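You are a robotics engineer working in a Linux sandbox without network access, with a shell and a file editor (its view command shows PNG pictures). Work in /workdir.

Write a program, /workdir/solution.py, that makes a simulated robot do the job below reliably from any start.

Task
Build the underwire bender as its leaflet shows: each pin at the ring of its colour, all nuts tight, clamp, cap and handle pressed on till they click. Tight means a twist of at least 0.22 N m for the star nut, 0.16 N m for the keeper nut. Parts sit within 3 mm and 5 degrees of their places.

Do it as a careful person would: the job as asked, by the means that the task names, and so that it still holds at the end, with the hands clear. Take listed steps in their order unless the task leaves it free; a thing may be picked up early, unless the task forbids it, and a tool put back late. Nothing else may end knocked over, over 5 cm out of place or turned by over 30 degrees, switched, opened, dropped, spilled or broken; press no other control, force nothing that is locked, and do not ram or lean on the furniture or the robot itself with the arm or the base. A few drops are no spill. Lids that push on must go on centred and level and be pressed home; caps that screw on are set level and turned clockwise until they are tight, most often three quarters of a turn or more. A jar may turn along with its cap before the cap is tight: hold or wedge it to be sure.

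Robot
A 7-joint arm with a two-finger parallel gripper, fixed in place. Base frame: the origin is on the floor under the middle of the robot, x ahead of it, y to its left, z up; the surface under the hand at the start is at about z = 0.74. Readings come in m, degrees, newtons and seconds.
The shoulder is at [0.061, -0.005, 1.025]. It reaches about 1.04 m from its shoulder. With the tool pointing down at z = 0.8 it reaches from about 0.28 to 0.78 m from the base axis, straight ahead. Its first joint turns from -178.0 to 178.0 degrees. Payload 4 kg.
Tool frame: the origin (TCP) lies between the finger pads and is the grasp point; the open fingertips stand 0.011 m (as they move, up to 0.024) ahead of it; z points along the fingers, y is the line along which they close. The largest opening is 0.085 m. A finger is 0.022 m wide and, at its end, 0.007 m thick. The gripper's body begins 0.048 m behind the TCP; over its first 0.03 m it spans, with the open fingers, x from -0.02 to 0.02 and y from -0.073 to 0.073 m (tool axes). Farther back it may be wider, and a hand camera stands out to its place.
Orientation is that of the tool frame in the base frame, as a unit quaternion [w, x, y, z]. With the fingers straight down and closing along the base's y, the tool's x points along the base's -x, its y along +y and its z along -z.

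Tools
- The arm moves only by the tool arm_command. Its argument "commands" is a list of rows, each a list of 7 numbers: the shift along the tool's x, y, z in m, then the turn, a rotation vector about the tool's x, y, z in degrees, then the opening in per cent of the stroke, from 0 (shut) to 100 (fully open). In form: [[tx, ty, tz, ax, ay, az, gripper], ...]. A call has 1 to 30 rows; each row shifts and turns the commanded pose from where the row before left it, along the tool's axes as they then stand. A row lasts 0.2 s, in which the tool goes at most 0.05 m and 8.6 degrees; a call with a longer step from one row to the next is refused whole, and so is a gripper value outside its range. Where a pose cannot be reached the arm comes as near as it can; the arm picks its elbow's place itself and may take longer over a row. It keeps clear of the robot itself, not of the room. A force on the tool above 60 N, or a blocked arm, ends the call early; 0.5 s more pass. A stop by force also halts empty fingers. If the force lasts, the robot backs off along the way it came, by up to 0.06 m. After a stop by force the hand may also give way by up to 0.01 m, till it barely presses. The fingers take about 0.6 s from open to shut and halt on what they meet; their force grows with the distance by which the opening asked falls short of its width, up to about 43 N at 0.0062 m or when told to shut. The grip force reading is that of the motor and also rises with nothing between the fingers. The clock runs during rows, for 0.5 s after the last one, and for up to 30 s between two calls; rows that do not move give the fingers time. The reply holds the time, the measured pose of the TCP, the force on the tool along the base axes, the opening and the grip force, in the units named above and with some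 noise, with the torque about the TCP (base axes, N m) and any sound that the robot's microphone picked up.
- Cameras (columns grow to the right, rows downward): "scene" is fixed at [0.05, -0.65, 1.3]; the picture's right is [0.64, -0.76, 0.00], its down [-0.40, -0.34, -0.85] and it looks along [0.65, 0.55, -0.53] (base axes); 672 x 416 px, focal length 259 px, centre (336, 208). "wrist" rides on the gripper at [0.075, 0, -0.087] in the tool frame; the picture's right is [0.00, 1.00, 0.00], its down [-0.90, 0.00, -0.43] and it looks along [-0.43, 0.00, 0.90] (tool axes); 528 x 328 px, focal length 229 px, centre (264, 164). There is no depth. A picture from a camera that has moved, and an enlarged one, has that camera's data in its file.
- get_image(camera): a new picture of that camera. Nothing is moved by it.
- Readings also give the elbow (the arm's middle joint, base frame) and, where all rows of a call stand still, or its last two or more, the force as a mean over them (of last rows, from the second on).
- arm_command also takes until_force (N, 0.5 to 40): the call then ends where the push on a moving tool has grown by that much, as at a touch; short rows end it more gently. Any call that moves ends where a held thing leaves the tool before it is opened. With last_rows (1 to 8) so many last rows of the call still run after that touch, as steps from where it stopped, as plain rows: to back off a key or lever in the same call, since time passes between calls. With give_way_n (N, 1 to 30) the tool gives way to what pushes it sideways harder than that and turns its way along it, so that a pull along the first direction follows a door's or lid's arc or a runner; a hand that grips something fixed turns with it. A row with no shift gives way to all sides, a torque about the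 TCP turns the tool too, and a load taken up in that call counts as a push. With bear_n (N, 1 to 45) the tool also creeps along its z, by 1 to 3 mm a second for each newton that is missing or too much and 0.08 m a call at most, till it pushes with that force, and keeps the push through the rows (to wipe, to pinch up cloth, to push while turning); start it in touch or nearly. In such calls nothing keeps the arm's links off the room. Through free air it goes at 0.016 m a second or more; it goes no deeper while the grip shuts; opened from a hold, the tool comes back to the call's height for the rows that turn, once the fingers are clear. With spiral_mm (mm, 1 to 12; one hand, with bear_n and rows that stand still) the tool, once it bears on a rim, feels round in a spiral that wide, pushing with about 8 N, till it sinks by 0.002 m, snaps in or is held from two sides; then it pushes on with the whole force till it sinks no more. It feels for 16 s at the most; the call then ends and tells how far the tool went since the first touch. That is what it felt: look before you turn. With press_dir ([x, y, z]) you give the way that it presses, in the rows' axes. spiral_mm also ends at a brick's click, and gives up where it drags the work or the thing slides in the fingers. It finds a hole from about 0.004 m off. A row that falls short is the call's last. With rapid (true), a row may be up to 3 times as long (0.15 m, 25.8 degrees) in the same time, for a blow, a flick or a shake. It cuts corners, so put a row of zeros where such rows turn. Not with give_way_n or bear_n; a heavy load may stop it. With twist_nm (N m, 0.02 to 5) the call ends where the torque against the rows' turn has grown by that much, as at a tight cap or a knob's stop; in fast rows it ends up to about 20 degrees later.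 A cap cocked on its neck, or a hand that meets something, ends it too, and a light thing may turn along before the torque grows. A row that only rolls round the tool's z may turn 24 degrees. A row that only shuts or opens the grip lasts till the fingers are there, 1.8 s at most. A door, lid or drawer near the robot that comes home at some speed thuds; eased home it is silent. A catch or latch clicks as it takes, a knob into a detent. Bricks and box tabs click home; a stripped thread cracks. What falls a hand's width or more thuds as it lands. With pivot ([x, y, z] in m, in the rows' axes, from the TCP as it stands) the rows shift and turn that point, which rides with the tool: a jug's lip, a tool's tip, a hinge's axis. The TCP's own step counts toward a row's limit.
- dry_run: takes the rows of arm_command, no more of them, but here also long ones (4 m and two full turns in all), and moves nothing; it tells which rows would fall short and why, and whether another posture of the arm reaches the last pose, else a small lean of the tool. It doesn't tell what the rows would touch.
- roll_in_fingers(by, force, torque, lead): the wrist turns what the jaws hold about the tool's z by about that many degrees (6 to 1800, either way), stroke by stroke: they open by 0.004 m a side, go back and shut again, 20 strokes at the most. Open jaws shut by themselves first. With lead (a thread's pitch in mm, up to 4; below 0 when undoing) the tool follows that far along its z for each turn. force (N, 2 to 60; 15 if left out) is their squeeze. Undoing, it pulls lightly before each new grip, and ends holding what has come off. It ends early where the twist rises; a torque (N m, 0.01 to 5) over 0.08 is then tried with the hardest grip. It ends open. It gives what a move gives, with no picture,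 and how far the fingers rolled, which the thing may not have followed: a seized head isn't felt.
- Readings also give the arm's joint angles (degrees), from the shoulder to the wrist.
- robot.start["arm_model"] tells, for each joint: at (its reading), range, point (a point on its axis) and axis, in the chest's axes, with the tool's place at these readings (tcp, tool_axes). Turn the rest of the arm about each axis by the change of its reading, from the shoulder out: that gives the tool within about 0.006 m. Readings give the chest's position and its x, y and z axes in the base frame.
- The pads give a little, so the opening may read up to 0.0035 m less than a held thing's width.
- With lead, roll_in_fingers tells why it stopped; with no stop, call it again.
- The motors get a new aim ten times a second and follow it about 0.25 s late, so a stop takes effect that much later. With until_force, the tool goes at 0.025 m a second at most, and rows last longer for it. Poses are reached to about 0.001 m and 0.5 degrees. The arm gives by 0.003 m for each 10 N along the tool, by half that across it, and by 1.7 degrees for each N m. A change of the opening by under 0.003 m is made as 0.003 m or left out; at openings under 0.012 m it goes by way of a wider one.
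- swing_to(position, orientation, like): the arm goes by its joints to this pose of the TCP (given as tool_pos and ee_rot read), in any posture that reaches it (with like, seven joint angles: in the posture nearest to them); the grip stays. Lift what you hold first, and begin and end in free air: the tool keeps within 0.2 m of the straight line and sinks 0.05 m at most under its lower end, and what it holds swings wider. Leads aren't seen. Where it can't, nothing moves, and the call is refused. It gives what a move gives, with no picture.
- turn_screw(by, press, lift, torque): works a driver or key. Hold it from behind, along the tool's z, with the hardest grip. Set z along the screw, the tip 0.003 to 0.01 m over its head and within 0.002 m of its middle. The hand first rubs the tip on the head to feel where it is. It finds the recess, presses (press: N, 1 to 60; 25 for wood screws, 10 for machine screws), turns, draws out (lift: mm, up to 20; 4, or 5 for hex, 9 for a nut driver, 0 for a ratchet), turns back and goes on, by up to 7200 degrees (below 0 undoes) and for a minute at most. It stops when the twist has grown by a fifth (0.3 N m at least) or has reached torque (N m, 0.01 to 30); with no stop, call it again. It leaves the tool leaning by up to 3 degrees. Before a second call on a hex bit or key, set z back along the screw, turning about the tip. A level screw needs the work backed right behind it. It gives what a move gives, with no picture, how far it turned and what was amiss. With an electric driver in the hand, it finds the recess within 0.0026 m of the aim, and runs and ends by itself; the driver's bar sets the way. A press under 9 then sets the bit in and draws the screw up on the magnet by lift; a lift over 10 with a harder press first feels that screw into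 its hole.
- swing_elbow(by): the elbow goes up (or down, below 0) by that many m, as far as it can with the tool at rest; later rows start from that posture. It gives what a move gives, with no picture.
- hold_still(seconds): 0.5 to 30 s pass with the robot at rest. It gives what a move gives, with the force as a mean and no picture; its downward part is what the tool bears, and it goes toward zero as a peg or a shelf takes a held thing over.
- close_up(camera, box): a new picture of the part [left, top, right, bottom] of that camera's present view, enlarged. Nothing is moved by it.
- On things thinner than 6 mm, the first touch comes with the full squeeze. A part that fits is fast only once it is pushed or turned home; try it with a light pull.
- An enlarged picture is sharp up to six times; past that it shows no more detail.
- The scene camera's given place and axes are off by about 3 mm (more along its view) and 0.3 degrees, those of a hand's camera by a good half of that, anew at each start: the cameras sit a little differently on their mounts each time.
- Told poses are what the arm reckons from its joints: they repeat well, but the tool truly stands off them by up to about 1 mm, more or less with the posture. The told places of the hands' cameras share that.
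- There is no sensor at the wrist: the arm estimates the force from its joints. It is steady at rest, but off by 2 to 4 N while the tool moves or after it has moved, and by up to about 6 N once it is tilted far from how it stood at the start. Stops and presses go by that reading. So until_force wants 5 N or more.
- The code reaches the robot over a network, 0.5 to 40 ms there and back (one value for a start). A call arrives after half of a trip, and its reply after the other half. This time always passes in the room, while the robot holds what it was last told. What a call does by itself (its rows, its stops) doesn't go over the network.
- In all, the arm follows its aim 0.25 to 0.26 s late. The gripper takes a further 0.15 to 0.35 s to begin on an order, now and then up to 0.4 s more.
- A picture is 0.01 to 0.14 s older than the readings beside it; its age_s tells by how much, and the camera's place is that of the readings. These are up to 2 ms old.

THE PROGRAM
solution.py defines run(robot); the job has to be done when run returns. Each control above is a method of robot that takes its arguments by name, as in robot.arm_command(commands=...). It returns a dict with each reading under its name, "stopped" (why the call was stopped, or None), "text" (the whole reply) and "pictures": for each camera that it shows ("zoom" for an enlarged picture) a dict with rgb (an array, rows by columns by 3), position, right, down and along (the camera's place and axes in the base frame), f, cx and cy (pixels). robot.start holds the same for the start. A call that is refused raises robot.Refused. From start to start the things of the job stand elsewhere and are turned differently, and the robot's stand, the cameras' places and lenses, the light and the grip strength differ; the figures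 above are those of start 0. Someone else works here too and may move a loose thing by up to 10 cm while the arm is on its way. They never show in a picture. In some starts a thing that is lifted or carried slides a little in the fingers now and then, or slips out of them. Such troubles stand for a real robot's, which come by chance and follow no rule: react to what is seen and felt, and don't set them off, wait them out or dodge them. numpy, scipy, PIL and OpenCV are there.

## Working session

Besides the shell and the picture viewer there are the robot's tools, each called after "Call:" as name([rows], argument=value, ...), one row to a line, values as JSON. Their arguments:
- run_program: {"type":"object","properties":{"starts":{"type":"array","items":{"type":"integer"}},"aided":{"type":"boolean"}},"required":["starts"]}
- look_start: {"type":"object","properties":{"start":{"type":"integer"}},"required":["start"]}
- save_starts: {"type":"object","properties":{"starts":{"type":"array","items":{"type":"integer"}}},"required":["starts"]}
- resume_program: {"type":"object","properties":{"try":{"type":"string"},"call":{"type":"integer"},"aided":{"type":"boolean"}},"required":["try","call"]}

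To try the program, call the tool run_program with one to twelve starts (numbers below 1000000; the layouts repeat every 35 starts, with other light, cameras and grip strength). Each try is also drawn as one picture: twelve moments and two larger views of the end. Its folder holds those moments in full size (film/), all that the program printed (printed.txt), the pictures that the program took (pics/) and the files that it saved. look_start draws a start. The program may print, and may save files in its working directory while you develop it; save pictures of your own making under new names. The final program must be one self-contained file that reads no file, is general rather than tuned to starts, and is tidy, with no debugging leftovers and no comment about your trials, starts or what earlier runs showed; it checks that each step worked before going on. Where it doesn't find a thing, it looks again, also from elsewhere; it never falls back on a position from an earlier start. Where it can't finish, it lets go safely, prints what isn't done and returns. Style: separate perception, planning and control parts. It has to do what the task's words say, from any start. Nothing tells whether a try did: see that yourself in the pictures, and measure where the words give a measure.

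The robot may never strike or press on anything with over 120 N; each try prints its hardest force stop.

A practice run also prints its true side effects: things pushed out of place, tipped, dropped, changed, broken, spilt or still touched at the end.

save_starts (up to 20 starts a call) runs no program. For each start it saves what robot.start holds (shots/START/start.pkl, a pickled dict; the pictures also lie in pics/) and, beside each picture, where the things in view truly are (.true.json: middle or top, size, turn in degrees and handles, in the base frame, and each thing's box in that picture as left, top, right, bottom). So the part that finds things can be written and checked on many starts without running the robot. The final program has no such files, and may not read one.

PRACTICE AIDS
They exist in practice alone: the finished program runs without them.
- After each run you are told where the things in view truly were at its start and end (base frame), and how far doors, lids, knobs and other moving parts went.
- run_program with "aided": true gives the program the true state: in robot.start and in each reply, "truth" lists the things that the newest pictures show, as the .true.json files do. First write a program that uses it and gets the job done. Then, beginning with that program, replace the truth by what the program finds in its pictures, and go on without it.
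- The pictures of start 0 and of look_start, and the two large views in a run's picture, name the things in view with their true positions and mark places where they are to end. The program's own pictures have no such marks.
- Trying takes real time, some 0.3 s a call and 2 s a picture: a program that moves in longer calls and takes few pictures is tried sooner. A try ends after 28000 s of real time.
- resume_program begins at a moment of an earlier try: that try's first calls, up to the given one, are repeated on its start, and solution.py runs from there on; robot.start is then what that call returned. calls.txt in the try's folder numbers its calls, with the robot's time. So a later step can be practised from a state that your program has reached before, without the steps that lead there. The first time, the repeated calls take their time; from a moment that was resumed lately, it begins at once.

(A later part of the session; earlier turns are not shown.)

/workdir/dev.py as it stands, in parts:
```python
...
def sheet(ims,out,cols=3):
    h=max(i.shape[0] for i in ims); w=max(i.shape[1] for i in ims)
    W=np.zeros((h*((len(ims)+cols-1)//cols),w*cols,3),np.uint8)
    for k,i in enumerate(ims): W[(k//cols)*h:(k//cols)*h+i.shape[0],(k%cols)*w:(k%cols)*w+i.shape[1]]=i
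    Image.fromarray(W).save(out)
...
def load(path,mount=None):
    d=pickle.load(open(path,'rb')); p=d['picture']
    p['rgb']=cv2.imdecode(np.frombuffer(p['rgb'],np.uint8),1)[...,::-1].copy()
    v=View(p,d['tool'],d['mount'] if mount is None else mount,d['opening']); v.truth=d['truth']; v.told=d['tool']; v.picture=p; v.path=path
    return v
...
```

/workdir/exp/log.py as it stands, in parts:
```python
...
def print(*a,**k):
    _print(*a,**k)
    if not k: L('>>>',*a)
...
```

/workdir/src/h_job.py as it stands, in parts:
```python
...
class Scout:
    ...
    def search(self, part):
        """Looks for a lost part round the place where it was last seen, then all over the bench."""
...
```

```bash
cd /workdir && cat src/h_job.py
```

```text
# ======================================================================== the job

class Scout:
    """Takes the hand's camera round the bench to find the plate and the parts."""
    SURVEY = ((0.0, -0.02), (0.12, -0.15), (0.36, -0.15), (0.24, -0.02), (0.36, 0.11), (0.12, 0.11),
              (-0.12, 0.11), (-0.36, 0.11), (-0.24, -0.02), (-0.36, -0.15), (-0.12, -0.15))
    AROUND = ((0.0, 0.0), (0.09, -0.06), (0.09, 0.08), (-0.09, 0.08), (-0.09, -0.06))
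    WHOLE = np.array([(-0.54, -0.27), (0.52, 0.32)])
    CLOSE_SCORE = 0.33

    def __init__(self, arm):
        self.arm = arm
        self.bench = Bench(self._find_plate())
        self.planner = Planner(arm.reach, self.bench)

    def _find_plate(self):
        bearing = self.arm.reach.bearing(self.arm.pose[:3, 3])
        for swerve in (0.0, -30.0, 30.0, -60.0, 60.0):
            self.arm.stand_by(bearing + swerve, BENCH_HEIGHT)
            support, plate = find_plate(self.arm.look(), BENCH_HEIGHT)
            if support > 0.62:
                return plate
        raise Trouble("the base plate is not in sight")

    def _look_from(self, tools):
        views, self.arm.opening = [], STROKE
        for tool in tools:
            try:
                self.arm.glide(self.planner.route(self.arm.aim, tool, hand_boxes(STROKE)))
                views.append(self.arm.look())
                self.arm.mind_elbow()
            except Trouble:
                self.arm.stand_by(self.arm.reach.bearing(self.bench.plate[:3, 3]), self.bench.z)
        if not views:
            raise Trouble("the camera cannot be brought there")
        return views

    def _look_at(self, spots, height):
        tools = [self.planner.viewpoint(carry(self.bench.origin, (x, y, 0.0)), height) for x, y in spots]
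        return self._look_from([tool for tool in tools if tool is not None])

    def survey(self):
        """Maps the bench, and learns from the plate how the camera sits on the hand."""
        arm, bench = self.arm, self.bench
        views = self._look_at(self.SURVEY, 0.30)
        bench.base.pose = align(views, PLATE, bench.plate, on_bench(3.0 * MM, 1.0, 3.0 * MM))
        above = carry(bench.plate, (-0.02, -0.03, 0.12))
        tools = [frame(above, tool_rotation(arm.reach.bearing(above) + swerve)) for swerve in (-120, -40, 40, 120)]
        close = self._look_from([tool for tool in tools if arm.reach.slack([tool])[0] > 0.0])
        bench.base.pose, arm.mount = calibrate(views + close, bench.plate)
        bench.white = bench_colour(views, bench.plate)
        bench.find_rings(views + close)
        finder = Finder(views, bench, *self.WHOLE)
        bench.top = finder.bench_top()
        bench.find_missing(finder, tumbled=False)
        bench.clutter = finder.clutter()

    def search(self, part):
        """Looks for a lost part round the place where it was last seen, then all over the bench."""
        bench = self.bench
        if part.last_seen is not None:
            centre = carry(inverse(bench.origin), part.last_seen)[:2]
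            views = self._look_at(np.clip(centre + self.AROUND, (-0.42, -0.2), (0.4, 0.16)), 0.24)
            bench.recheck(views)
            bench.find_missing(Finder(views, bench, centre - 0.17, centre + 0.17), tumbled=True, least=0.4)
        if part.pose is None:
            views = self._look_at(self.SURVEY, 0.27)
            bench.recheck(views)
            bench.find_missing(Finder(views, bench, *self.WHOLE), tumbled=True)
        if part.pose is None:
            raise Trouble("it is nowhere in sight")

    def _close_look(self, part, pose, margin):
        view = self.arm.look(carry(pose, part.shape.middle), 1.15 * part.shape.size.max() + margin)
        return self.bench.screen(view, part)

    def inspect(self, part):
        """Makes sure from close by that a loose part is where it is thought to be, and refines its pose."""
        view, white = self._close_look(part, part.pose, 0.03), self.bench.white
        spin = 0.0 if part.is_round and abs(part.pose[2, 2]) > 0.9 else 3.0
        freedom = on_bench(3.0 * MM, spin, 0.4 * MM)
        seen = rate([view], white, part.name, part.pose, freedom, 10.0)
        rivals = [rate([view], white, name, part.pose, freedom, 10.0).score
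                  for name in LOOK_ALIKES if part.name in LOOK_ALIKES and name != part.name and not spin]
        if seen.score < max([self.CLOSE_SCORE] + [0.85 * score for score in rivals]):
            part.last_seen = part.middle if part.last_seen is None else part.last_seen
            self.bench.disown(part)
            raise Trouble("it is not where it was seen")
        part.pose = seen.pose
        part.last_seen = part.middle

    def sight_hold(self, part, hold):
        """How a part sits in the fingers."""
        view = self.arm.look(carry(self.arm.pose @ hold, part.shape.middle), 1.1 * part.shape.size.max() + 0.02)
        hold, support = fit_hold(view, part.shape, hold)
        if support < 0.42:
            raise Trouble("it has shifted in the fingers")
        return hold

    def sight_seat(self, step, part, hold):
        """Where a step's part has to enter and where it has to end, as the camera sees it from this posture."""
        bench, view = self.bench, self.arm.look()

        def refit(thing, guess, freedom, pivot):
            bench.screen(view, thing).screens.append((part.shape, view.tool @ hold))
            pose = align([view], thing.shape, guess, freedom, 4.0, pivot)
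            if edge_support([view], thing.shape, pose) < 0.45:
                raise Trouble(f"the {thing.name} is not where it should be")
            return pose

        offset = refit(bench.base, bench.plate, on_bench(MM, 0.2, 0.5 * MM), bench.seat(step)[:3, 3]) @ inverse(bench.plate)
        if step.carrier or step.through:
            other = bench.seated(step.carrier or step.through)
            guess = offset @ other.pose
            other.pose = inverse(offset) @ refit(other, guess, on_bench(0.5 * MM, 1.5, 0.3 * MM), guess[:3, 3])
        seat = offset @ bench.seat(step)
        if not step.through:
            return seat[:3, 3], seat
        return np.append(carry(offset @ other.pose, np.array(step.seat) * MM)[:2], seat[2, 3]), seat

    def find_on_peg(self, part, step):
        """Looks for a part on the line of its seat, and tells whether it is there."""
        seat = self.bench.seat(step)
        view = self._close_look(part, seat, 0.05)
        freedom = on_bench(0.5 * MM, float(not part.is_round), MM)
        found = [rate([view], self.bench.white, part.name, shifted(seat, height * MM * UP), freedom, 4.0)
                 for height in np.arange(0.0, step.entry + 2.0, 3.0)]
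        least = max(self.CLOSE_SCORE, 0.9 * max(seen.score for seen in found))
        part.pose = next((seen.pose for seen in found if seen.score >= least), None)
        part.last_seen = seat[:3, 3]
        return part.pose is not None


class Builder:
    """Carries out the leaflet's steps, checking each and trying again after a mishap."""
    ATTEMPTS = 12
    MOST_LEAN = {"loose": 45.0, "press": 10.0, "screw": 0.0}
    LOOK_GAP = 22.0 * MM
    TOUCH, MOST_PUSH, TWIST_MARGIN = 8.0, 49.0, 1.55

    def __init__(self, arm, scout):
        self.arm, self.scout, self.bench, self.planner = arm, scout, scout.bench, scout.planner
        self.part = self.move = None
        self.stagings = 0

    def carry_out(self, step):
        self.stagings = 0
        for _ in range(self.ATTEMPTS):
            try:
                self.free_hand(step)
                if self._attempt(step):
                    return
            except Trouble as trouble:
                print(f"{step.name}: {trouble}; trying again")
        raise Trouble(f"the {step.name} could not be fitted")

    def _attempt(self, step):
        """One go at a step; False where it only got the part into a better position."""
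        part = next((part for part in self.bench.loose(step.name) if self._is_started(part, step)), None)
        tight = False
        if part is None:
            part, move, direct = self._choose(step)
            self._take(part, move)
            if not direct:
                self._set_down([(0.0, move.place @ move.hold)])
                return False
            self._insert(step)
            tight = step.fit == "screw" and self._tighten(step)
            self._let_go(step)
        elif step.fit == "screw":
            self._grasp(part, self._move_to_seat(part, step))
            tight = self._tighten(step)
            self._let_go(step)
        if step.fit == "press":
            self._press(part, step)
        if self._height(part, step) > 2.5 * MM or (step.fit == "screw" and not tight):
            raise Trouble("it is not home yet")
        part.seated = True
        if part.is_round:
            part.pose = self.bench.seat(step)
        return True

    def _height(self, part, step):
        """How far a part stands over its seat; infinite unless it is on the seat's line."""
        if part.pose is None:
            return np.inf
        offset = inverse(self.bench.seat(step)) @ part.pose
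        askew = lean_of(offset) > 5.0 or (not part.is_round and abs(yaw_of(offset)) > 4.0)
        return np.inf if askew or np.linalg.norm(offset[:2, 3]) > 2.5 * MM else offset[2, 3]

    def _is_started(self, part, step):
        """Whether a part is already so far on its peg that it need not be taken off again."""
        return self._height(part, step) < (2.5 if step.fit == "loose" else step.entry / 2.0) * MM

    def _move_to_seat(self, part, step):
        return self.planner.move(part, [(0.0, self.bench.seat(step))], step.entry * MM + self.LOOK_GAP, self.MOST_LEAN[step.fit])

    def _choose(self, step):
        """The part to take next and a move for it, and whether that move ends on the step's seat."""
        bench, planner = self.bench, self.planner
        if all(part.pose is None for part in bench.loose(step.name)):
            self.scout.search(bench.loose(step.name)[0])
        parts = [part for part in bench.loose(step.name) if part.pose is not None]

        def hindering(points, within):
            return [part for _, part in planner.neighbours(points, within) if part not in parts][:2]

        options = [(planner.shut_in(step), False), (parts, True)]
        if self.stagings >= 3:
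            options.append((hindering(bench.seat(step)[None, :3, 3], 0.09), False))
        for candidates, direct in options + [(parts, False), (hindering(parts[0].points, 0.035), False)]:
            moves = [(part, self._move_to_seat(part, step) if direct else planner.staging(part)) for part in candidates]
            moves = [(part, move, direct) for part, move in moves if move is not None]
            if moves:
                self.stagings += not direct
                return min(moves, key=lambda choice: choice[1].cost)
        parts[0].last_seen, parts[0].pose = parts[0].middle, None
        raise Trouble("the fingers cannot get at it")

    def _travel(self, goal):
        arm = self.arm
        boxes = hand_boxes(arm.width, arm.opening)
        if self.part is not None:
            boxes = np.vstack([hand_boxes(arm.width), load_box(self.part.shape, self.move.hold)])
        arm.glide(self.planner.route(arm.aim, goal, boxes))

    @property
    def _holding(self):
        return self.arm.opening == 0.0 and self.arm.width > 2.0 * MM

    def _grasp(self, part, move):
        arm, before = self.arm, part.pose
        if move is None:
            raise Trouble("the fingers cannot get at it")
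        arm.opening = move.opening
        self._travel(shifted(move.pick, HOVER * UP))
        self.scout.inspect(part)
        if np.any(np.greater(gap_between(before, part.pose), (6.0 * MM, 6.0))):
            raise Trouble("it has shifted")
        pick = part.pose @ inverse(before) @ move.pick
        arm.glide([shifted(pick, (HOVER - 5.0 * MM) * UP)], rest=0)
        if all(arm.feel_down(pick[2, 3], self.TOUCH) > 2.0 * MM for _ in range(2)):
            part.pose = None
            arm.glide([shifted(pick, HOVER * UP)], rest=0)
            raise Trouble("the fingers met something on the way down")
        arm.grip(0.0)
        if not -4.5 * MM < arm.width - move.pinch.width * MM < 2.5 * MM:
            part.pose = None
            arm.grip(move.opening)
            arm.rise(HOVER)
            raise Trouble("the fingers did not close on it")
        goal = move.place @ move.hold
        move.hold = squared_up(inverse(arm.pose) @ part.pose, move.pinch)
        move.place = goal @ inverse(move.hold)
        self.part, self.move, part.pose = part, move, None

    def _take(self, part, move):
        self._grasp(part, move)
        self.arm.rise(HOVER)

    def _carry(self, goals, rise, most_lean):
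        """Brings the held part over a goal, and plans anew if it has slid in the fingers."""
        part, move = self.part, self.move
        for _ in range(3):
            if move.place is None:
                move.place = self.planner.placing(part, move.pinch, move.hold, goals, rise, most_lean, self.bench.obstacles())[1]
            if move.place is None:
                raise Trouble("it cannot be set down as it is held")
            self._travel(shifted(move.place, rise * UP))
            if not self._holding:
                raise Trouble("it has slipped out")
            goal, before = move.place @ move.hold, move.hold
            move.hold = self.scout.sight_hold(part, before)
            slide = np.linalg.norm(carry(move.hold, part.shape.middle) - carry(before, part.shape.middle))
            move.place = goal @ inverse(move.hold) if slide < 2.5 * MM and gap_between(before, move.hold)[1] < 4.0 else None
            if move.place is not None:
                return
        raise Trouble("it keeps sliding in the fingers")

    def _set_down(self, goals):
        arm, part, move = self.arm, self.part, self.move
        self._carry(goals, 0.03, max(TILTS))
        arm.glide([shifted(move.place, 8.0 * MM * UP)], rest=0)
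        arm.feel_down(move.place[2, 3] - 1.5 * MM, 6.0)
        self._open()
        part.pose = move.place @ move.hold
        arm.rise(HOVER)

    def _open(self):
        self.arm.grip(max(self.move.opening, self.arm.width + 2.0 * MM))
        self.part.last_seen = carry(self.arm.pose @ self.move.hold, self.part.shape.middle)
        self.part = self.move = None

    def _insert(self, step):
        """Lowers the held part on to its peg or into its hole."""
        arm, part, move = self.arm, self.part, self.move
        rise = step.entry * MM + self.LOOK_GAP
        for _ in range(3):
            self._carry([(0.0, self.bench.seat(step))], rise, self.MOST_LEAN[step.fit])
            entry, seat = self.scout.sight_seat(step, part, move.hold)
            if part.is_round:
                seat = seat @ flat(0.0, 0.0, 0.0, yaw_of(inverse(seat) @ move.place @ move.hold))
            move.place = seat @ inverse(move.hold)
            if step.fit == "screw":
                if np.linalg.norm(move.hold[:2, 3]) > 1.8 * MM or lean_of(move.hold) < 176.5:
                    raise Trouble("it is not in line with the hand")
                rotation = tool_rotation(tool_angles(move.place)[0])
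                move.place = frame(seat[:3, 3] - rotation @ move.hold[:3, 3], rotation)
            if self._lower(step, seat[:3, 3] - entry):
                return
            arm.glide([shifted(arm.aim, (move.place[2, 3] + rise - arm.aim[2, 3]) * UP)], rest=0)
        raise Trouble("it does not go on")

    def _lower(self, step, sidestep):
        """Goes down by feel, with a sidestep once the tip is through a hole; tells whether the part got far enough."""
        arm, home = self.arm, self.move.place[2, 3]
        ready = shifted(self.move.place, (step.entry + 3.0) * MM * UP - sidestep)
        arm.glide([ready])
        arm.trim(ready)

        def sink(height, leeway):
            if arm.feel_down(home + height, self.TOUCH) > leeway and self._holding:
                arm.spiral(3.0 * MM)
                arm.feel_down(home + height, self.TOUCH)
            if not self._holding:
                raise Trouble("it has slipped out")
            return arm.pose[2, 3] - home - height < leeway

        if step.through:
            if not sink((step.entry - 12.0) * MM, 3.0 * MM):
                return False
            arm.trim(self.move.place)
        return sink(-MM, {"loose": 3.0, "press": step.entry / 2.0, "screw": step.entry + 3.0}[step.fit] * MM)

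    def _tighten(self, step):
        """Screws the nut between the fingers down; tells whether the twist has risen well over the least asked for."""
        arm, lowest, tight = self.arm, self.move.place[2, 3] - 3.0 * MM, False
        for _ in range(6):
            turns = (arm.pose[2, 3] - lowest) / (step.lead * MM)
            if tight or turns < 0.25:
                break
            tight = arm.roll(min(360.0 * turns, 1800.0), step.lead, self.TWIST_MARGIN * step.twist)
        return tight

    def _let_go(self, step):
        """Opens the fingers, draws back and looks whether the part has stayed on."""
        arm, part = self.arm, self.part
        self._open()
        arm.rise(step.entry * MM + 0.035)
        if step.fit == "screw":
            arm.unwind()
        if not self.scout.find_on_peg(part, step):
            raise Trouble("it has not stayed on")

    def _press(self, part, step):
        """Pushes a part home with the shut fingertips."""
        arm, tool = self.arm, self.planner.pressing(part)
        if tool is None or not self._is_started(part, step):
            raise Trouble("it cannot be pressed as it stands")
        arm.grip(0.0)
        self._travel(shifted(tool, 12.0 * MM * UP))
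        arm.feel_down(tool[2, 3] - 4.0 * MM, 6.0)
        clicked = arm.push_till_click(self.MOST_PUSH)
        arm.rise(0.04)
        arm.grip(0.05)
        if not (self.scout.find_on_peg(part, step) and clicked):
            raise Trouble("it has not clicked")

    def free_hand(self, step):
        """Sets down or looks after whatever a mishap has left in the fingers, and eases the arm's posture."""
        arm, part, move = self.arm, self.part, self.move
        if part is not None and self._holding:
            try:
                move.place = None
                self._set_down(self.planner.standing(part, arm.pose[:3, 3]))
            except Trouble:
                if self.part is not None and self._holding:
                    self._lay_aside()
        if self.part is not None:
            self._open()
            arm.rise(HOVER)
            if np.linalg.norm((part.last_seen - self.bench.seat(step)[:3, 3])[:2]) < 0.02:
                self.scout.find_on_peg(part, step)
        if arm.contorted:
            arm.stand_by(arm.reach.bearing(self.bench.plate[:3, 3]), self.bench.z)
        arm.mind_elbow()

    def _lay_aside(self):
        """Lowers the hand over a free place till whatever it holds touches the bench."""
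        arm = self.arm
        for _, spot in self.planner.spots(self.part, arm.pose[:3, 3])[:1]:
            self._travel(frame(spot + 0.09 * UP, tool_rotation(arm.reach.bearing(spot))))
        arm.feel_down(self.bench.z, 6.0)


def run(robot):
    arm, builder, done = Arm(robot), None, 0
    try:
        scout = Scout(arm)
        scout.survey()
        builder = Builder(arm, scout)
        for step in STEPS:
            builder.carry_out(step)
            done += 1
        print("The bender is built.")
    except Trouble as trouble:
        print(f"Giving up: {trouble}. Not done: {', '.join(step.name for step in STEPS[done:])}.")
    try:
        if builder is not None:
            builder.free_hand(STEPS[min(done, len(STEPS) - 1)])
        arm.opening = STROKE
        arm.rise(0.08)
    except Trouble as trouble:
        print(f"The hand could not be drawn back further: {trouble}.")
```

```bash
cd /workdir && cat exp/log.py build.py dev.py lg exp/show.py; ls exp runs; ls runs/019_start0 | head -50
```

```text
import pickle as _pickle, time as _time, functools as _ft, traceback as _tb, resource as _res
np.set_printoptions(precision=2, suppress=True, linewidth=200)
_S=dict(count=0,tag='',time=0,truth=None,bench=None,calls=0)
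_f=open('log.txt','a')
def L(*a): print('%6.1f c%d'%(_S['time'],_S['calls']),*a,file=_f,flush=True)
_print=print
def print(*a,**k):
    _print(*a,**k)
    if not k: L('>>>',*a)
def _pf(p):
    b=_S['bench']; return np.round(carry(inverse(b.plate),p)*1e3,1) if b else p
def _tr(name,near=None):
    t=_S['truth'] or []; t=t['things'] if isinstance(t,dict) else t
    t=[x for x in t if x['name']==name]
    if near is not None: t=sorted(t,key=lambda x:np.linalg.norm(x['centre']-near))[:1]
    return [(_pf(np.array(x['centre'])).tolist(),x['tilt'],x['yaw']) for x in t]
def wrap(cls,name,after=None,before=None):
    get=(lambda: globals()[name]) if cls is None else (lambda: getattr(cls,name)); old=get()
    def new(*a,**k):
        if before: before(*a,**k)
        r=old(*a,**k)
        if after: after(r,*a,**k)
        return r
    globals().__setitem__(name,new) if cls is None else setattr(cls,name,new)
def _called(r,arm,control,**k):
    _S['calls']+=1; _S['time']=r.get('time',_S['time']); arm.reply=r
    if r.get('pictures'): arm._picture=list(r['pictures'].values())[0]; _S['truth']=r.get('truth')
    odd={x:r[x] for x in r if x not in ('mean force','stopped','text','time','tool_pos','ee_rot','force','moment','grip_width','grasp_force','joint angles','elbow','truth','pictures','chest position','chest axes',"joints allow a turn about the tool's z of")}
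    st=r.get('stopped')
    if st and 'changed by as much' in st: st=None
    odd={x:v for x,v in odd.items() if v!='' and not x.startswith('stopped in') and control!='swing_elbow'}
    if odd or st or control in('swing_to',) or 'spiral_mm' in k: L('    !',control,'spiral'*('spiral_mm' in k),st or '',odd or '','j',np.round(arm.joints),'w %.1f'%(arm.width*1e3),'z %.1f'%(arm.pose[2,3]*1e3),'F',arm.force)
wrap(Arm,'call',_called)
def _looked(view,self,*a,**k):
    _S['count']+=1
    pic=dict(self._picture); pic['rgb']=cv2.imencode('.png',np.asarray(pic['rgb'])[...,::-1])[1].tobytes()
    b=_S['bench']
    _pickle.dump(dict(picture=pic,tool=self.pose,opening=self.width,mount=self.mount,truth=_S['truth'],time=_S['time'],extra=_S.get('extra'),parts=b and [(p.name,p.pose,p.seated) for p in b.parts]),open('v%03d_%s.pkl'%(_S['count'],_S['tag'].replace(' ','_')),'wb'))
    if _S['tag'] in('survey','search'): L('   view',_S['count'],np.round(self.joints))
wrap(Arm,'look',_looked)
def tag(t,extra=None): _S['tag']=t; _S['extra']=extra
def _state(name,b=None):
    B=_S['bench']; _pickle.dump(dict(parts=[(p.name,p.pose,p.seated,p.last_seen) for p in B.parts],white=B.white,top=B.top,rings=B.rings,clutter=B.clutter,mistakes=B.mistakes,mount=_S['arm'].mount,aim=_S['arm'].aim,opening=_S['arm'].opening,calls=_S['calls'],count=_S['count']),open(f'state_{name}.pkl','wb'))
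def _inv(self):
    out=[p.name+(' MISSING' if p.pose is None else ' %s lean %.0f'%(_pf(p.middle),lean_of(p.pose))) for p in self.bench.parts[1:] if not p.seated]
    L('  inventory','; '.join(out),'clutter',len(self.bench.clutter),'cpu %.0f'%_time.process_time(),'MB',_res.getrusage(0).ru_maxrss//1000)
wrap(Scout,'_find_plate',lambda r,s:L('plate',r[:3,3],round(yaw_of(r))),lambda s:tag('plate'))
def _sv(s): _S['bench']=s.bench; _S['arm']=s.arm; tag('survey')
wrap(Scout,'survey',lambda r,s:(_inv(s),L('  mount',(s.arm.mount-MOUNT)[:3,3]*1e3,'rings',[STOP_HOLES.index(h) for h in s.bench.rings.values()])),_sv)
wrap(Scout,'search',lambda r,s,p:_inv(s),lambda s,p:(tag('search'),L('  search',p.name,p.last_seen is not None and _pf(p.last_seen)),_state('search%03d'%_S['count'])))
_R=[]
wrap(None,'rate',lambda r,views,white,name,*a,**k:_R.append(r) if len(views)==1 and _S['tag'][:3] in('pre','pos') else None)
_ins=Scout.inspect
def _inspect(s,part):
    tag('pre '+part.name,part.pose); _R.clear(); old=part.pose
    try: _ins(s,part)
    finally: L('  inspect',_S['count'],' '.join('%.2f'%r.score for r in _R),_R and (_R[0].pose-old)[:3,3]*1e3,_R and '%.1f deg'%gap_between(_R[0].pose,old)[1],'at',_pf(carry(old,part.shape.middle)),'true',_tr(part.name,carry(old,part.shape.middle)))
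Scout.inspect=_inspect
wrap(Scout,'sight_hold',None,lambda s,p,h:tag('hand '+p.name,h))
wrap(None,'fit_hold',lambda r,v,sh,h:L('  hold',_S['count'],'%.2f'%r[1],(carry(r[0],sh.middle)-carry(h,sh.middle))*1e3,np.degrees(Rotation.from_matrix(r[0][:3,:3]@h[:3,:3].T).as_rotvec()),'w %.1f'%(v.opening*1e3)))
wrap(Scout,'sight_seat',lambda r,s,step,p,h:L('  seat',_S['count'],(r[1]-s.bench.seat(step))[:3,3]*1e3,'entry',(r[0]-r[1][:3,3])*1e3),lambda s,step,p,h:tag('wide '+p.name,h))
wrap(Scout,'find_on_peg',lambda r,s,p,step:L('  on peg',_S['count'],r,' '.join('%.2f'%x.score for x in _R),r and (inverse(s.bench.seat(step))@p.pose)[:3,3]*1e3,r and 'yaw %.1f'%yaw_of(inverse(s.bench.seat(step))@p.pose),'true',_tr(p.name,s.bench.seat(step)[:3,3])),lambda s,p,step:(tag('post '+p.name),_R.clear()))
wrap(Builder,'carry_out',None,lambda s,step:(L('STEP',STEPS.index(step),step.name),_state('step%02d'%STEPS.index(step))))
wrap(Builder,'_choose',lambda r,s,step:L(' choose',r[0].name,_pf(r[0].middle),'direct' if r[2] else 'stage to %s lean %.0f'%(_pf(r[1].place[:3,3]),lean_of(r[1].place@r[1].hold)),'cost %.1f'%r[1].cost,np.round(tool_angles(r[1].pick)),np.round(tool_angles(r[1].place)),'pinch',r[1].pinch.width))
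wrap(Builder,'_grasp',lambda r,s,p,m:L('  grasped w %.1f'%(s.arm.width*1e3),'j',np.round(s.arm.joints)))
wrap(Arm,'feel_down',lambda r,s,z,f:L('   down left %.1f'%(r*1e3),'touch' if s.stopped else '','F',s.force))
wrap(Builder,'_lower',lambda r,s,step,side:L('  lowered',r,(s.arm.pose-s.move.place)[:3,3]*1e3,'j',np.round(s.arm.joints)))
_pk=[0]
def _follow(r,s,*a,**k): _pk[0]=max(_pk[0],s.force[2])
wrap(Arm,'follow',_follow)
wrap(Arm,'push_till_click',lambda r,s,m:L('  pushed',r,'%.0f N'%_pk[0]),lambda s,m:_pk.__setitem__(0,0))
wrap(Builder,'_tighten',lambda r,s,step:L('  tighten',r,(s.arm.pose-s.move.place)[:3,3]*1e3))
_run=run
def run(robot):
    try: _run(robot)
    except Exception: L(_tb.format_exc()); raise
    finally: L('END cpu %.0f'%_time.process_time(),'MB',_res.getrusage(0).ru_maxrss//1000)
import glob,sys
text=''.join(open(f).read() for f in sorted(glob.glob('/workdir/src/[a-z]_*.py')))
for extra in sys.argv[1:]: text+='\n\n'+open(extra).read()
open('/workdir/solution.py','w').write(text)
compile(text,'solution.py','exec'); print(len(text.splitlines()),'lines')
import glob, json, pickle, sys, time
from PIL import Image
def _load():
    return '\n'.join(open(f).read() for f in sorted(glob.glob('/workdir/src/[a-z]_*.py')))
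exec(compile(_load(),'src','exec'),globals())
def pic(path):
    if path.endswith('.png'): path=path[:-4]
    d=json.load(open(path+'.json')); d['rgb']=np.array(Image.open(path+'.png').convert('RGB')); return d
def toolpose(d):
    q=d['ee_rot']; return frame(d['tool_pos'],Rotation.from_quat([*q[1:],q[0]]).as_matrix())
def draw(view,items,scale=1,crop=None):
    im=cv2.resize(view.rgb.astype(np.uint8),None,fx=scale,fy=scale,interpolation=cv2.INTER_CUBIC)
    for k,(shape,pose) in enumerate(items):
        p,t=visible_edges(view,shape,pose,5.0/scale)
        for u in view.project(carry(pose,p)):
            x,y=np.round((u+0.5)*scale-0.5).astype(int)
            im[max(y,0):y+1,max(x,0):x+1]=[(0,255,0),(255,0,255),(0,255,255)][k%3]
    return im
def sheet(ims,out,cols=3):
    h=max(i.shape[0] for i in ims); w=max(i.shape[1] for i in ims)
    W=np.zeros((h*((len(ims)+cols-1)//cols),w*cols,3),np.uint8)
    for k,i in enumerate(ims): W[(k//cols)*h:(k//cols)*h+i.shape[0],(k%cols)*w:(k%cols)*w+i.shape[1]]=i
    Image.fromarray(W).save(out)
def ortho(view,pose,z,x0,x1,y0,y1,s,grid=10):
    xs=np.arange(x0,x1,1/s); ys=np.arange(y1,y0,-1/s)
    X,Y=np.meshgrid(xs,ys)
    P=carry(pose,np.dstack([X,Y,np.full_like(X,z)])*MM)
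    im=sample(view.rgb,view.project(P)).clip(0,255).astype(np.uint8).copy()
    if grid:
        for x in range(int(np.ceil(x0/grid))*grid,int(x1),grid):
            c=int(round((x-x0)*s)); im[::4,c]=(0,255,255); cv2.putText(im,str(x),(c+1,10),0,0.35,(255,255,0))
        for y in range(int(np.ceil(y0/grid+1e-6))*grid,int(y1),grid):
            c=int(round((y1-y)*s)); im[c,::4]=(0,255,255); cv2.putText(im,str(y),(1,c-1),0,0.35,(255,255,0))
    return im
def raw_edges(shape,eye,step):
    found=[p for s in shape.solids for p in s.edges(eye,step)]
    return np.vstack([p for p,_ in found]),np.vstack([t for _,t in found])
def parfit(groups,build,P,sig,poses,psig=(1e-3,1e-3,1e-3,5e-3,5e-3,5e-3),widths=(6,4,3,2,1.5,1.2,1.2),common=(3e-3,3e-3,3e-3,0,0,0.03)):
    """groups: lists of views that share a pose; P params (mm); sig dict of free ones"""
    names=list(sig); P=dict(P); poses=list(poses); n=len(names); G=len(groups)
    spread=np.array([sig[k] for k in names]+list(psig)*G+[max(c,1e-9) for c in common]); moved=np.zeros(len(spread))
    for w in widths:
        shape=build(P); alts=[build({**P,k:P[k]+1e-4}) for k in names]; M=[]
        for g,views in enumerate(groups):
            pose=poses[g]
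            for v in views:
                eye=carry(inverse(pose),v.eye); step=3.01*v.pixel_size(carry(pose,shape.middle))
                p,t=raw_edges(shape,eye,step); ok=~shape.blocks(p,eye)&v.shows(carry(pose,p))
                if ok.sum()<5: continue
                W=carry(pose,p[ok]); px,nr=image_normals(v,W,t[ok]@pose[:3,:3].T)
                Jm=motion_jacobian(v,W,nr,pose[:3,3]); J=np.zeros((ok.sum(),len(spread)))
                J[:,n+6*g:n+6*g+6]=Jm; J[:,-6:]=Jm
                for i,a in enumerate(alts):
                    q,_=raw_edges(a,eye,step)
                    if q.shape==p.shape: J[:,i]=(((q-p)[ok]@pose[:3,:3].T)*Jm[:,:3]).sum(1)/1e-4
                M.append((J,*edge_peaks(v,px,nr,2.5*w+1)))
        st=settle(M,spread,moved,np.geomspace(w,max(w/1.5,0.8),5)); moved+=st
        for i,k in enumerate(names): P[k]+=st[i]
        poses=[nudged(poses[g],st[n+6*g:n+6*g+6]+st[-6:],poses[g][:3,3]) for g in range(G)]
    print({k:round(float(P[k]),2) for k in names})
    return P,poses

def view_of(d,mount=MOUNT): return View(d,toolpose(d),mount,d['grip_width'])

def load(path,mount=None):
    d=pickle.load(open(path,'rb')); p=d['picture']
    p['rgb']=cv2.imdecode(np.frombuffer(p['rgb'],np.uint8),1)[...,::-1].copy()
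    v=View(p,d['tool'],d['mount'] if mount is None else mount,d['opening']); v.truth=d['truth']; v.told=d['tool']; v.picture=p; v.path=path
    return v
def loads(run,tag='',mount=None): return [load(f,mount) for f in sorted(glob.glob(f'/workdir/runs/{run}/v*_{tag}*.pkl'))]
np.set_printoptions(precision=2,suppress=True,linewidth=200)
#!/bin/bash
grep -v "   view\|! get_image\|! close_up\|! swing_elbow" runs/$1/log.txt | cut -c1-${2:-230}
from dev import *
run=sys.argv[1]; pat=sys.argv[2] if len(sys.argv)>2 else ''; cols=int(sys.argv[3]) if len(sys.argv)>3 else 4; sc=float(sys.argv[4]) if len(sys.argv)>4 else 0.8
import re
ims=[]
for f in sorted(glob.glob(f'runs/{run}/v*.pkl')):
    if re.search(pat,f.split('/')[-1]):
        im=cv2.resize(load(f).rgb.astype(np.uint8),None,fx=sc,fy=sc,interpolation=cv2.INTER_AREA); cv2.putText(im,f.split('/')[-1][:-4],(3,12),0,0.42,(255,0,255)); ims.append(im)
sheet(ims,'v/a.png',cols); print(len(ims))
exp:
base0.py
blob.py
blobbed.py
col.py
data.py
edge.py
find.py
findsum.py
he.py
inv.py
layouts.py
leaf.py
log.py
m1.py
m2.py
m3.py
m4.py
m5.py
m6.py
m7.py
m8.py
ov.py
p1.py
p2.py
p3.py
p4.py
pad.py
phys.py
plan.py
plate0.pkl
plate1.pkl
show.py
state0.py
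survey1.py
survey2.py
t1.py
t2.py
t3.py
t4.py
t5.py
t6.py
t7.py
t8.py

runs:
002_start1
003_start0
005_start0
006_start0
007_start0
008_start0
009_start0
010_start0
010_start12
010_start7
011_start0
012_start0
013_start0
014_start0
015_start0
016_start0
017_start0
018_start1
018_start10
018_start11
018_start13
018_start14
018_start2
018_start3
018_start4
018_start5
018_start6
018_start8
018_start9
019_start0
019_start12
019_start4
019_start7
calls.txt
film
film.png
log.txt
pics
printed.txt
solution.py
state_search039.pkl
state_search045.pkl
state_search051.pkl
state_search057.pkl
state_search062.pkl
state_search079.pkl
state_search096.pkl
state_search101.pkl
state_search107.pkl
state_search112.pkl
state_search118.pkl
state_step00.pkl
state_step01.pkl
state_step02.pkl
state_step03.pkl
state_step04.pkl
state_step05.pkl
v001_plate.pkl
v002_survey.pkl
v003_survey.pkl
v004_survey.pkl
v005_survey.pkl
v006_survey.pkl
v007_survey.pkl
v008_survey.pkl
v009_survey.pkl
v010_survey.pkl
v011_survey.pkl
v012_survey.pkl
v013_survey.pkl
v014_survey.pkl
v015_survey.pkl
v016_survey.pkl
v017_pre_thrust_washer.pkl
v018_hand_thrust_washer.pkl
v019_wide_thrust_washer.pkl
v020_post_thrust_washer.pkl
v021_pre_bending_arm.pkl
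v022_hand_bending_arm.pkl
v023_wide_bending_arm.pkl
v024_post_bending_arm.pkl
v025_pre_black_lock_pin.pkl
v026_hand_black_lock_pin.pkl
```

```bash
cd /workdir && ./lg 019_start0 200 | head -90; ls runs/019_start*/ | grep -E "pre_|post_" | tr '\n' ' '
```

```text
   9.2 c2     ! swing_to    j [ 15.  -3. -12. 104.  -1.  52.   1.] w 85.2 z 1100.2 F [0.5 1.1 0.4]
   9.2 c3 plate [0.57 0.19 0.76] -90
  58.2 c37   inventory leaflet [ -8.1 223.7 116.1] lean 60; pin rack [188.5  40.1   0.4] lean 0; thrust washer [ -82.2 -164.7  -12.3] lean 0; bending arm [-209.6   23.6    1.6] lean 0; black lock pin 
  58.2 c37   mount [-0.65  0.13 -1.4 ] rings [3, 1]
  58.2 c37 STEP 0 thrust washer
  58.2 c37  choose thrust washer [ -82.2 -164.7  -12.3] direct cost 0.0 [40. -0. -0.] [20. -0.  0.] pinch 38.0
  88.9 c39   inspect 17 0.63 [ 0.13 -0.26  0.22] 0.0 deg at [ -82.2 -164.7  -12.3] true [([-81.3, -165.7, -11.5], 0, 179.0)]
  92.0 c41    down left -0.2  F [0.5 1.1 1.6]
  93.6 c42   grasped w 36.0 j [ 46.  41.  11. 108. -13.  32.  14.]
  97.0 c45   hold 18 0.78 [-0.23  0.16  0.05] [ 0.03  0.03 -0.  ] w 36.0
  97.0 c46   seat 19 [ 0.04 -0.3   0.36] entry [0. 0. 0.]
 104.5 c51    down left 0.6  F [1.5 0.1 2.6]
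 104.5 c51   lowered True [-0.5  -0.51 -0.35] j [ 30.  49.  16.  85. -17.  48.  13.]
 107.3 c54   on peg 20 True 0.63 0.60 0.55 0.39 0.25 0.20 0.16 0.10 0.10 0.08 0.06 0.06 0.05 0.05 0.03 0.03 0.02 0.02 [ 0.69 -0.19 -0.42] yaw -0.0 true [([1.0, -0.8, 4.5], 0, 165.0)]
 107.3 c54 STEP 1 bending arm
 107.3 c54  choose bending arm [-209.6   23.6    1.6] direct cost 1.4 [-18.  -0.  -0.] [-90.  -0.   0.] pinch 26.0
 110.9 c56   inspect 21 0.72 [-0.32 -0.53  0.01] 0.1 deg at [-209.6   23.6    1.6] true [([-208.0, 23.5, 1.5], 0, -18.0)]
 115.1 c58    down left 0.7  F [ 1.5 -0.2  1.6]
 116.2 c59   grasped w 25.9 j [ 47.  65.  27.  52. -26.  68. -43.]
 120.4 c62   hold 22 0.84 [ 0.09  0.22 -0.04] [-0.03  0.06 -0.06] w 25.9
 120.4 c63   seat 23 [ 0.24 -0.57  0.39] entry [0. 0. 0.]
 127.6 c68    down left 1.4  F [ 1.6 -0.6  4. ]
 127.6 c68   lowered True [0.25 0.35 0.37] j [ 38.  51.  41.  89. -39.  55. -74.]
 130.3 c71   on peg 24 True 0.73 0.73 0.70 0.58 0.46 0.41 0.36 0.24 0.23 0.23 0.23 0.22 0.21 0.18 0.14 [0.18 0.13 0.87] yaw 0.4 true [([64.0, 0.1, 25.5], 0, -90.0)]
 130.3 c71 STEP 2 black lock pin
 132.3 c72  choose black lock pin [ 138.1 -130.    10.2] direct cost 0.2 [10. -0. -0.] [50.  0.  0.] pinch 16.0
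 136.3 c74   inspect 25 0.38 [-0.17 -0.02 -0.13] 0.0 deg at [ 138.1 -130.    10.2] true [([138.8, -131.0, 10.5], 0, -93.0)]
 140.1 c76    down left -0.0  F [1.5 0.5 0.2]
 141.2 c77   grasped w 15.6 j [  6.  33.  -3. 117.   4.  31.  -2.]
 144.5 c80   hold 26 0.70 [-0.52  0.08  0.01] [ 0.73 -0.32 -0.  ] w 15.6
 144.5 c81   seat 27 [ 0.14 -0.47  0.27] entry [0.56 0.1  0.  ]
 150.4 c86    down left -0.5  F [1.5 0.6 0.6]
 152.8 c88    down left 1.1  F [-1.3 -0.4  4.5]
 152.8 c88   lowered True [-0.18 -0.47  0.15] j [  3.  45. -12.  90.  13.  47.  29.]
 154.9 c91   on peg 28 True 0.38 0.37 0.34 0.23 0.18 0.15 0.12 0.10 0.11 0.11 0.10 [ 0.58 -0.1   0.55] yaw -0.0 true [([98.0, -1.0, 16.5], 0, -53.0)]
 154.9 c91 STEP 3 wire former
 154.9 c91  choose wire former [-346.2  123.1   -4.7] direct cost 8.4 [50. 20. -0.] [-26.  20.   0.] pinch 32.0
 158.9 c93   inspect 29 0.61 [-0.09 -0.45  0.27] 0.4 deg at [-346.2  123.1   -4.7] true [([-344.8, 122.8, -4.5], 0, -14.0)]
 162.0 c95    down left -0.3  F [ 1.4 -0.1  0.5]
 163.2 c96   grasped w 31.9 j [ 38.  76. -12.  26.   9.  59.   8.]
 169.7 c99   hold 30 0.78 [ 0.1   0.16 -0.01] [0.05 0.24 0.03] w 31.9
 169.7 c100   seat 31 [0.16 0.01 0.32] entry [0. 0. 0.]
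 176.5 c105    down left 1.1  F [-1.1  1.   2.8]
 176.5 c105   lowered True [ 0.1  -0.59  0.1 ] j [ 41.  42.  17. 100.  10.  29. -64.]
 179.4 c108   on peg 32 True 0.72 0.72 0.71 0.68 0.34 0.30 0.31 0.31 0.23 0.21 0.21 0.16 [0.4  0.41 0.66] yaw 0.0 true [([13.0, -0.8, 29.5], 0, -90.0)]
 179.4 c108 STEP 4 star nut
 179.4 c108  choose star nut [-375.2  -35.7   -6.6] stage to [-202.8  -85.5   15.5] lean 0 cost 2.4 [50. 10. -0.] [40. 10. -0.] pinch 33.0
 183.5 c110   inspect 33 0.67 [ 0.32 -0.53 -0.15] 0.0 deg at [-375.2  -35.7   -6.6] true [([-374.0, -35.2, -6.5], 0, 176.0)]
 186.6 c112    down left 0.1  F [0.9 0.6 1.7]
 187.7 c113   grasped w 34.1 j [ 46.  68. -12.  43.  12.  60.  -5.]
 191.0 c116   hold 34 0.76 [-0.27  0.16  0.06] [ 0.02 -1.14 -0.  ] w 34.1
 192.8 c118    down left 1.7  F [2.8 0.9 3.4]
 195.2 c120  choose star nut [-204.  -84.   -7.] direct cost 0.0 [40. -0. -0.] [20.  0.  0.] pinch 33.0
 197.0 c122   inspect 35 0.61 [-0.72  0.77 -0.22] 0.0 deg at [-204.  -84.   -7.] true [([-204.1, -84.5, -6.5], 0, 166.0)]
 200.0 c124    down left -0.4  F [2.  0.5 2.1]
 201.4 c125   grasped w 34.1 j [38. 54. -8. 75.  8. 52. -8.]
 204.9 c128   hold 36 0.68 [-0.5   0.17  0.05] [-0.23 -0.57  0.  ] w 34.1
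 204.9 c129   seat 37 [-0.13 -0.06  0.33] entry [0. 0. 0.]
 210.8 c134     ! arm_command   {'stopped in row 1': "the force on the tool changed by as much as was asked; the commanded pose now lies on the row's line, as far along as the tool got"} j [18. 44. -4
 210.8 c134    down left 8.8 touch F [1.6 1.2 2.6]
 210.8 c134   lowered True [-0.33 -0.4   7.81] j [18. 44. -4. 82.  4. 54. -3.]
 274.4 c135     ! roll_in_fingers   {'fingers rolled': 910.0, 'strokes': 6} j [  43.   49.   43.   84.  -37.   61. -162.] w 50.4 z 830.0 F [2.1 0.7 1.5]
 336.0 c136     ! roll_in_fingers   {'fingers rolled': 730.0, 'strokes': 5} j [  45.   50.   45.   84.  -39.   62. -171.] w 50.4 z 827.2 F [-0.1  0.1  1.5]
 391.8 c137     ! roll_in_fingers  the twist at the wrist rose to the torque asked for {'fingers rolled': 502.0, 'strokes': 5} j [  37.   46.   29.   84.  -26.   56. -115.] w 50.4 z 826.0 F [ 2.6 -1.3
 391.8 c137   tighten True [0.07 0.   0.41]
 397.7 c141   on peg 38 True 0.63 0.61 0.59 0.25 [ 0.49 -0.12  0.17] yaw -0.0 true [([1.0, -0.8, 49.5], 0, 136.0)]
 397.7 c141 STEP 5 bending roller
 397.7 c141  choose bending roller [-302.3  -35.    -8.7] direct cost 12.9 [120. -10.  -0.] [ 90. -10.  -0.] pinch 24.0
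 403.1 c143   inspect 39 0.44 0.17 0.54 [ 0.38 -0.5  -0.23] 0.0 deg at [-302.3  -35.    -8.7] true [([-301.0, -35.3, -8.5], 0, -14.0)]
 403.1 c143 >>> bending roller: it is not where it was seen; trying again
 403.1 c143   search bending roller [-302.3  -35.    -8.7]
 416.7 c154   inventory leaflet [ -8.1 223.7 116.1] lean 60; pin rack [188.5  40.1   0.4] lean 0; bending roller [-163.2 -200.9   -2.8] lean 112; wire clamp [-264.6 -111.6   -7.6] lean 0; arm handle [
 416.7 c154  choose bending roller [-163.2 -200.9   -2.8] stage to [-204.1  -84.3   11.5] lean 90 cost 19.1 [ -1. -10.  -0.] [120.  12.  -1.] pinch 24.0
 422.3 c156   inspect 45 0.07 [ 3.11  0.08 -0.05] 1.1 deg at [-163.2 -200.9   -2.8] true [([-301.0, -35.3, -8.5], 0, -14.0)]
 422.3 c156 >>> bending roller: it is not where it was seen; trying again
 422.3 c156   search bending roller [-302.3  -35.    -8.7]
 433.6 c167   inventory leaflet [ -8.1 223.7 116.1] lean 60; pin rack [188.5  40.1   0.4] lean 0; bending roller [-284.9 -201.    -2.4] lean 111; wire clamp [-264.7 -111.6   -7.5] lean 0; arm handle [
 433.6 c167  choose bending roller [-284.9 -201.    -2.4] stage to [-204.2 -144.4   11.5] lean 90 cost 19.2 [ -1. -10.  -0.] [120.  11.  -1.] pinch 24.0
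 439.4 c169   inspect 51 0.07 [ 2.74  0.37 -0.03] 0.5 deg at [-284.9 -201.    -2.4] true [([-301.0, -35.3, -8.5], 0, -14.0)]
 439.4 c169 >>> bending roller: it is not where it was seen; trying again
 439.4 c169   search bending roller [-302.3  -35.    -8.7]
 450.7 c180   inventory leaflet [ -8.1 223.7 116.1] lean 60; pin rack [188.5  40.1   0.4] lean 0; bending roller [-142.6 -200.9   -2.5] lean 112; wire clamp [-264.6 -111.6   -7.5] lean 0; arm handle [
 450.7 c180  choose bending roller [-142.6 -200.9   -2.5] stage to [-204.1 -143.9   11.5] lean 90 cost 19.1 [  1. -10.  -0.] [120.  12.   1.] pinch 24.0
 456.6 c182   inspect 57 0.08 [ 3.    0.75 -0.02] 2.1 deg at [-142.6 -200.9   -2.5] true [([-301.0, -35.3, -8.5], 0, -14.0)]
 456.6 c182 >>> bending roller: it is not where it was seen; trying again
 456.6 c182   search bending roller [-302.3  -35.    -8.7]
 468.1 c193   inventory leaflet [ -8.1 223.7 116.1] lean 60; pin rack [188.5  40.1   0.4] lean 0; bending roller [-436.7 -201.2   -2.8] lean 111; wire clamp [-264.7 -111.6   -7.4] lean 0; arm handle [
 468.1 c193 >>> bending roller: the fingers cannot get at it; trying again
 468.1 c193   search bending roller [-436.7 -201.2   -2.8]
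 513.5 c229   inventory leaflet [ -8.1 223.7 116.1] lean 60; pin rack [188.8  40.2   0.5] lean 0; bending roller [-276.7 -205.    -3.8] lean 100; wire clamp [-264.8 -111.6   -7.4] lean 0; arm handle [
v017_pre_thrust_washer.pkl v020_post_thrust_washer.pkl v021_pre_bending_arm.pkl v024_post_bending_arm.pkl v025_pre_black_lock_pin.pkl v028_post_black_lock_pin.pkl v029_pre_wire_former.pkl v032_post_wire_former.pkl v033_pre_star_nut.pkl v035_pre_star_nut.pkl v038_post_star_nut.pkl v039_pre_bending_roller.pkl v045_pre_bending_roller.pkl v051_pre_bending_roller.pkl v057_pre_bending_roller.pkl v079_pre_bending_roller.pkl v096_pre_bending_roller.pkl v107_pre_bending_roller.pkl v118_pre_bending_roller.pkl v017_pre_thrust_washer.pkl v023_pre_thrust_washer.pkl v026_post_thrust_washer.pkl v027_pre_bending_arm.pkl v031_post_bending_arm.pkl v032_pre_black_lock_pin.pkl v035_post_black_lock_pin.pkl v036_pre_wire_former.pkl v042_pre_wire_former.pkl v045_post_wire_former.pkl v046_pre_star_nut.pkl v052_pre_star_nut.pkl v055_post_star_nut.pkl v056_pre_bending_roller.pkl v073_pre_bending_roller.pkl v106_pre_bending_roller.pkl v123_pre_bending_roller.pkl v172_pre_bending_roller.pkl v221_pre_bending_roller.pkl v238_pre_bending_roller.pkl v017_pre_thrust_washer.pkl v020_post_thrust_washer.pkl v021_pre_black_lock_pin.pkl v023_pre_bending_arm.pkl v027_post_bending_arm.pkl v028_pre_black_lock_pin.pkl v017_pre_thrust_washer.pkl v020_post_thrust_washer.pkl v021_pre_bending_arm.pkl v024_post_bending_arm.pkl v057_pre_black_lock_pin.pkl v152_pre_black_lock_pin.pkl 
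```

```bash
cd /workdir && cat > exp/show2.py <<'E'
from dev import *
import re
pat=sys.argv[1]; cols=int(sys.argv[2]) if len(sys.argv)>2 else 4; sc=float(sys.argv[3]) if len(sys.argv)>3 else 0.6
ims=[]
for f in sorted(glob.glob('runs/*/v*.pkl')):
    if re.search(pat,f):
        im=cv2.resize(load(f).rgb.astype(np.uint8),None,fx=sc,fy=sc,interpolation=cv2.INTER_AREA); cv2.putText(im,f[5:-4].replace('start',''),(3,12),0,0.42,(255,0,255)); ims.append(im)
sheet(ims,'v/a.png',cols); print(len(ims))
E
python3 -m exp.show2 '019.*(pre|post)_(black|bending_roller|thrust)' 5 0.55
```

```text
32
```

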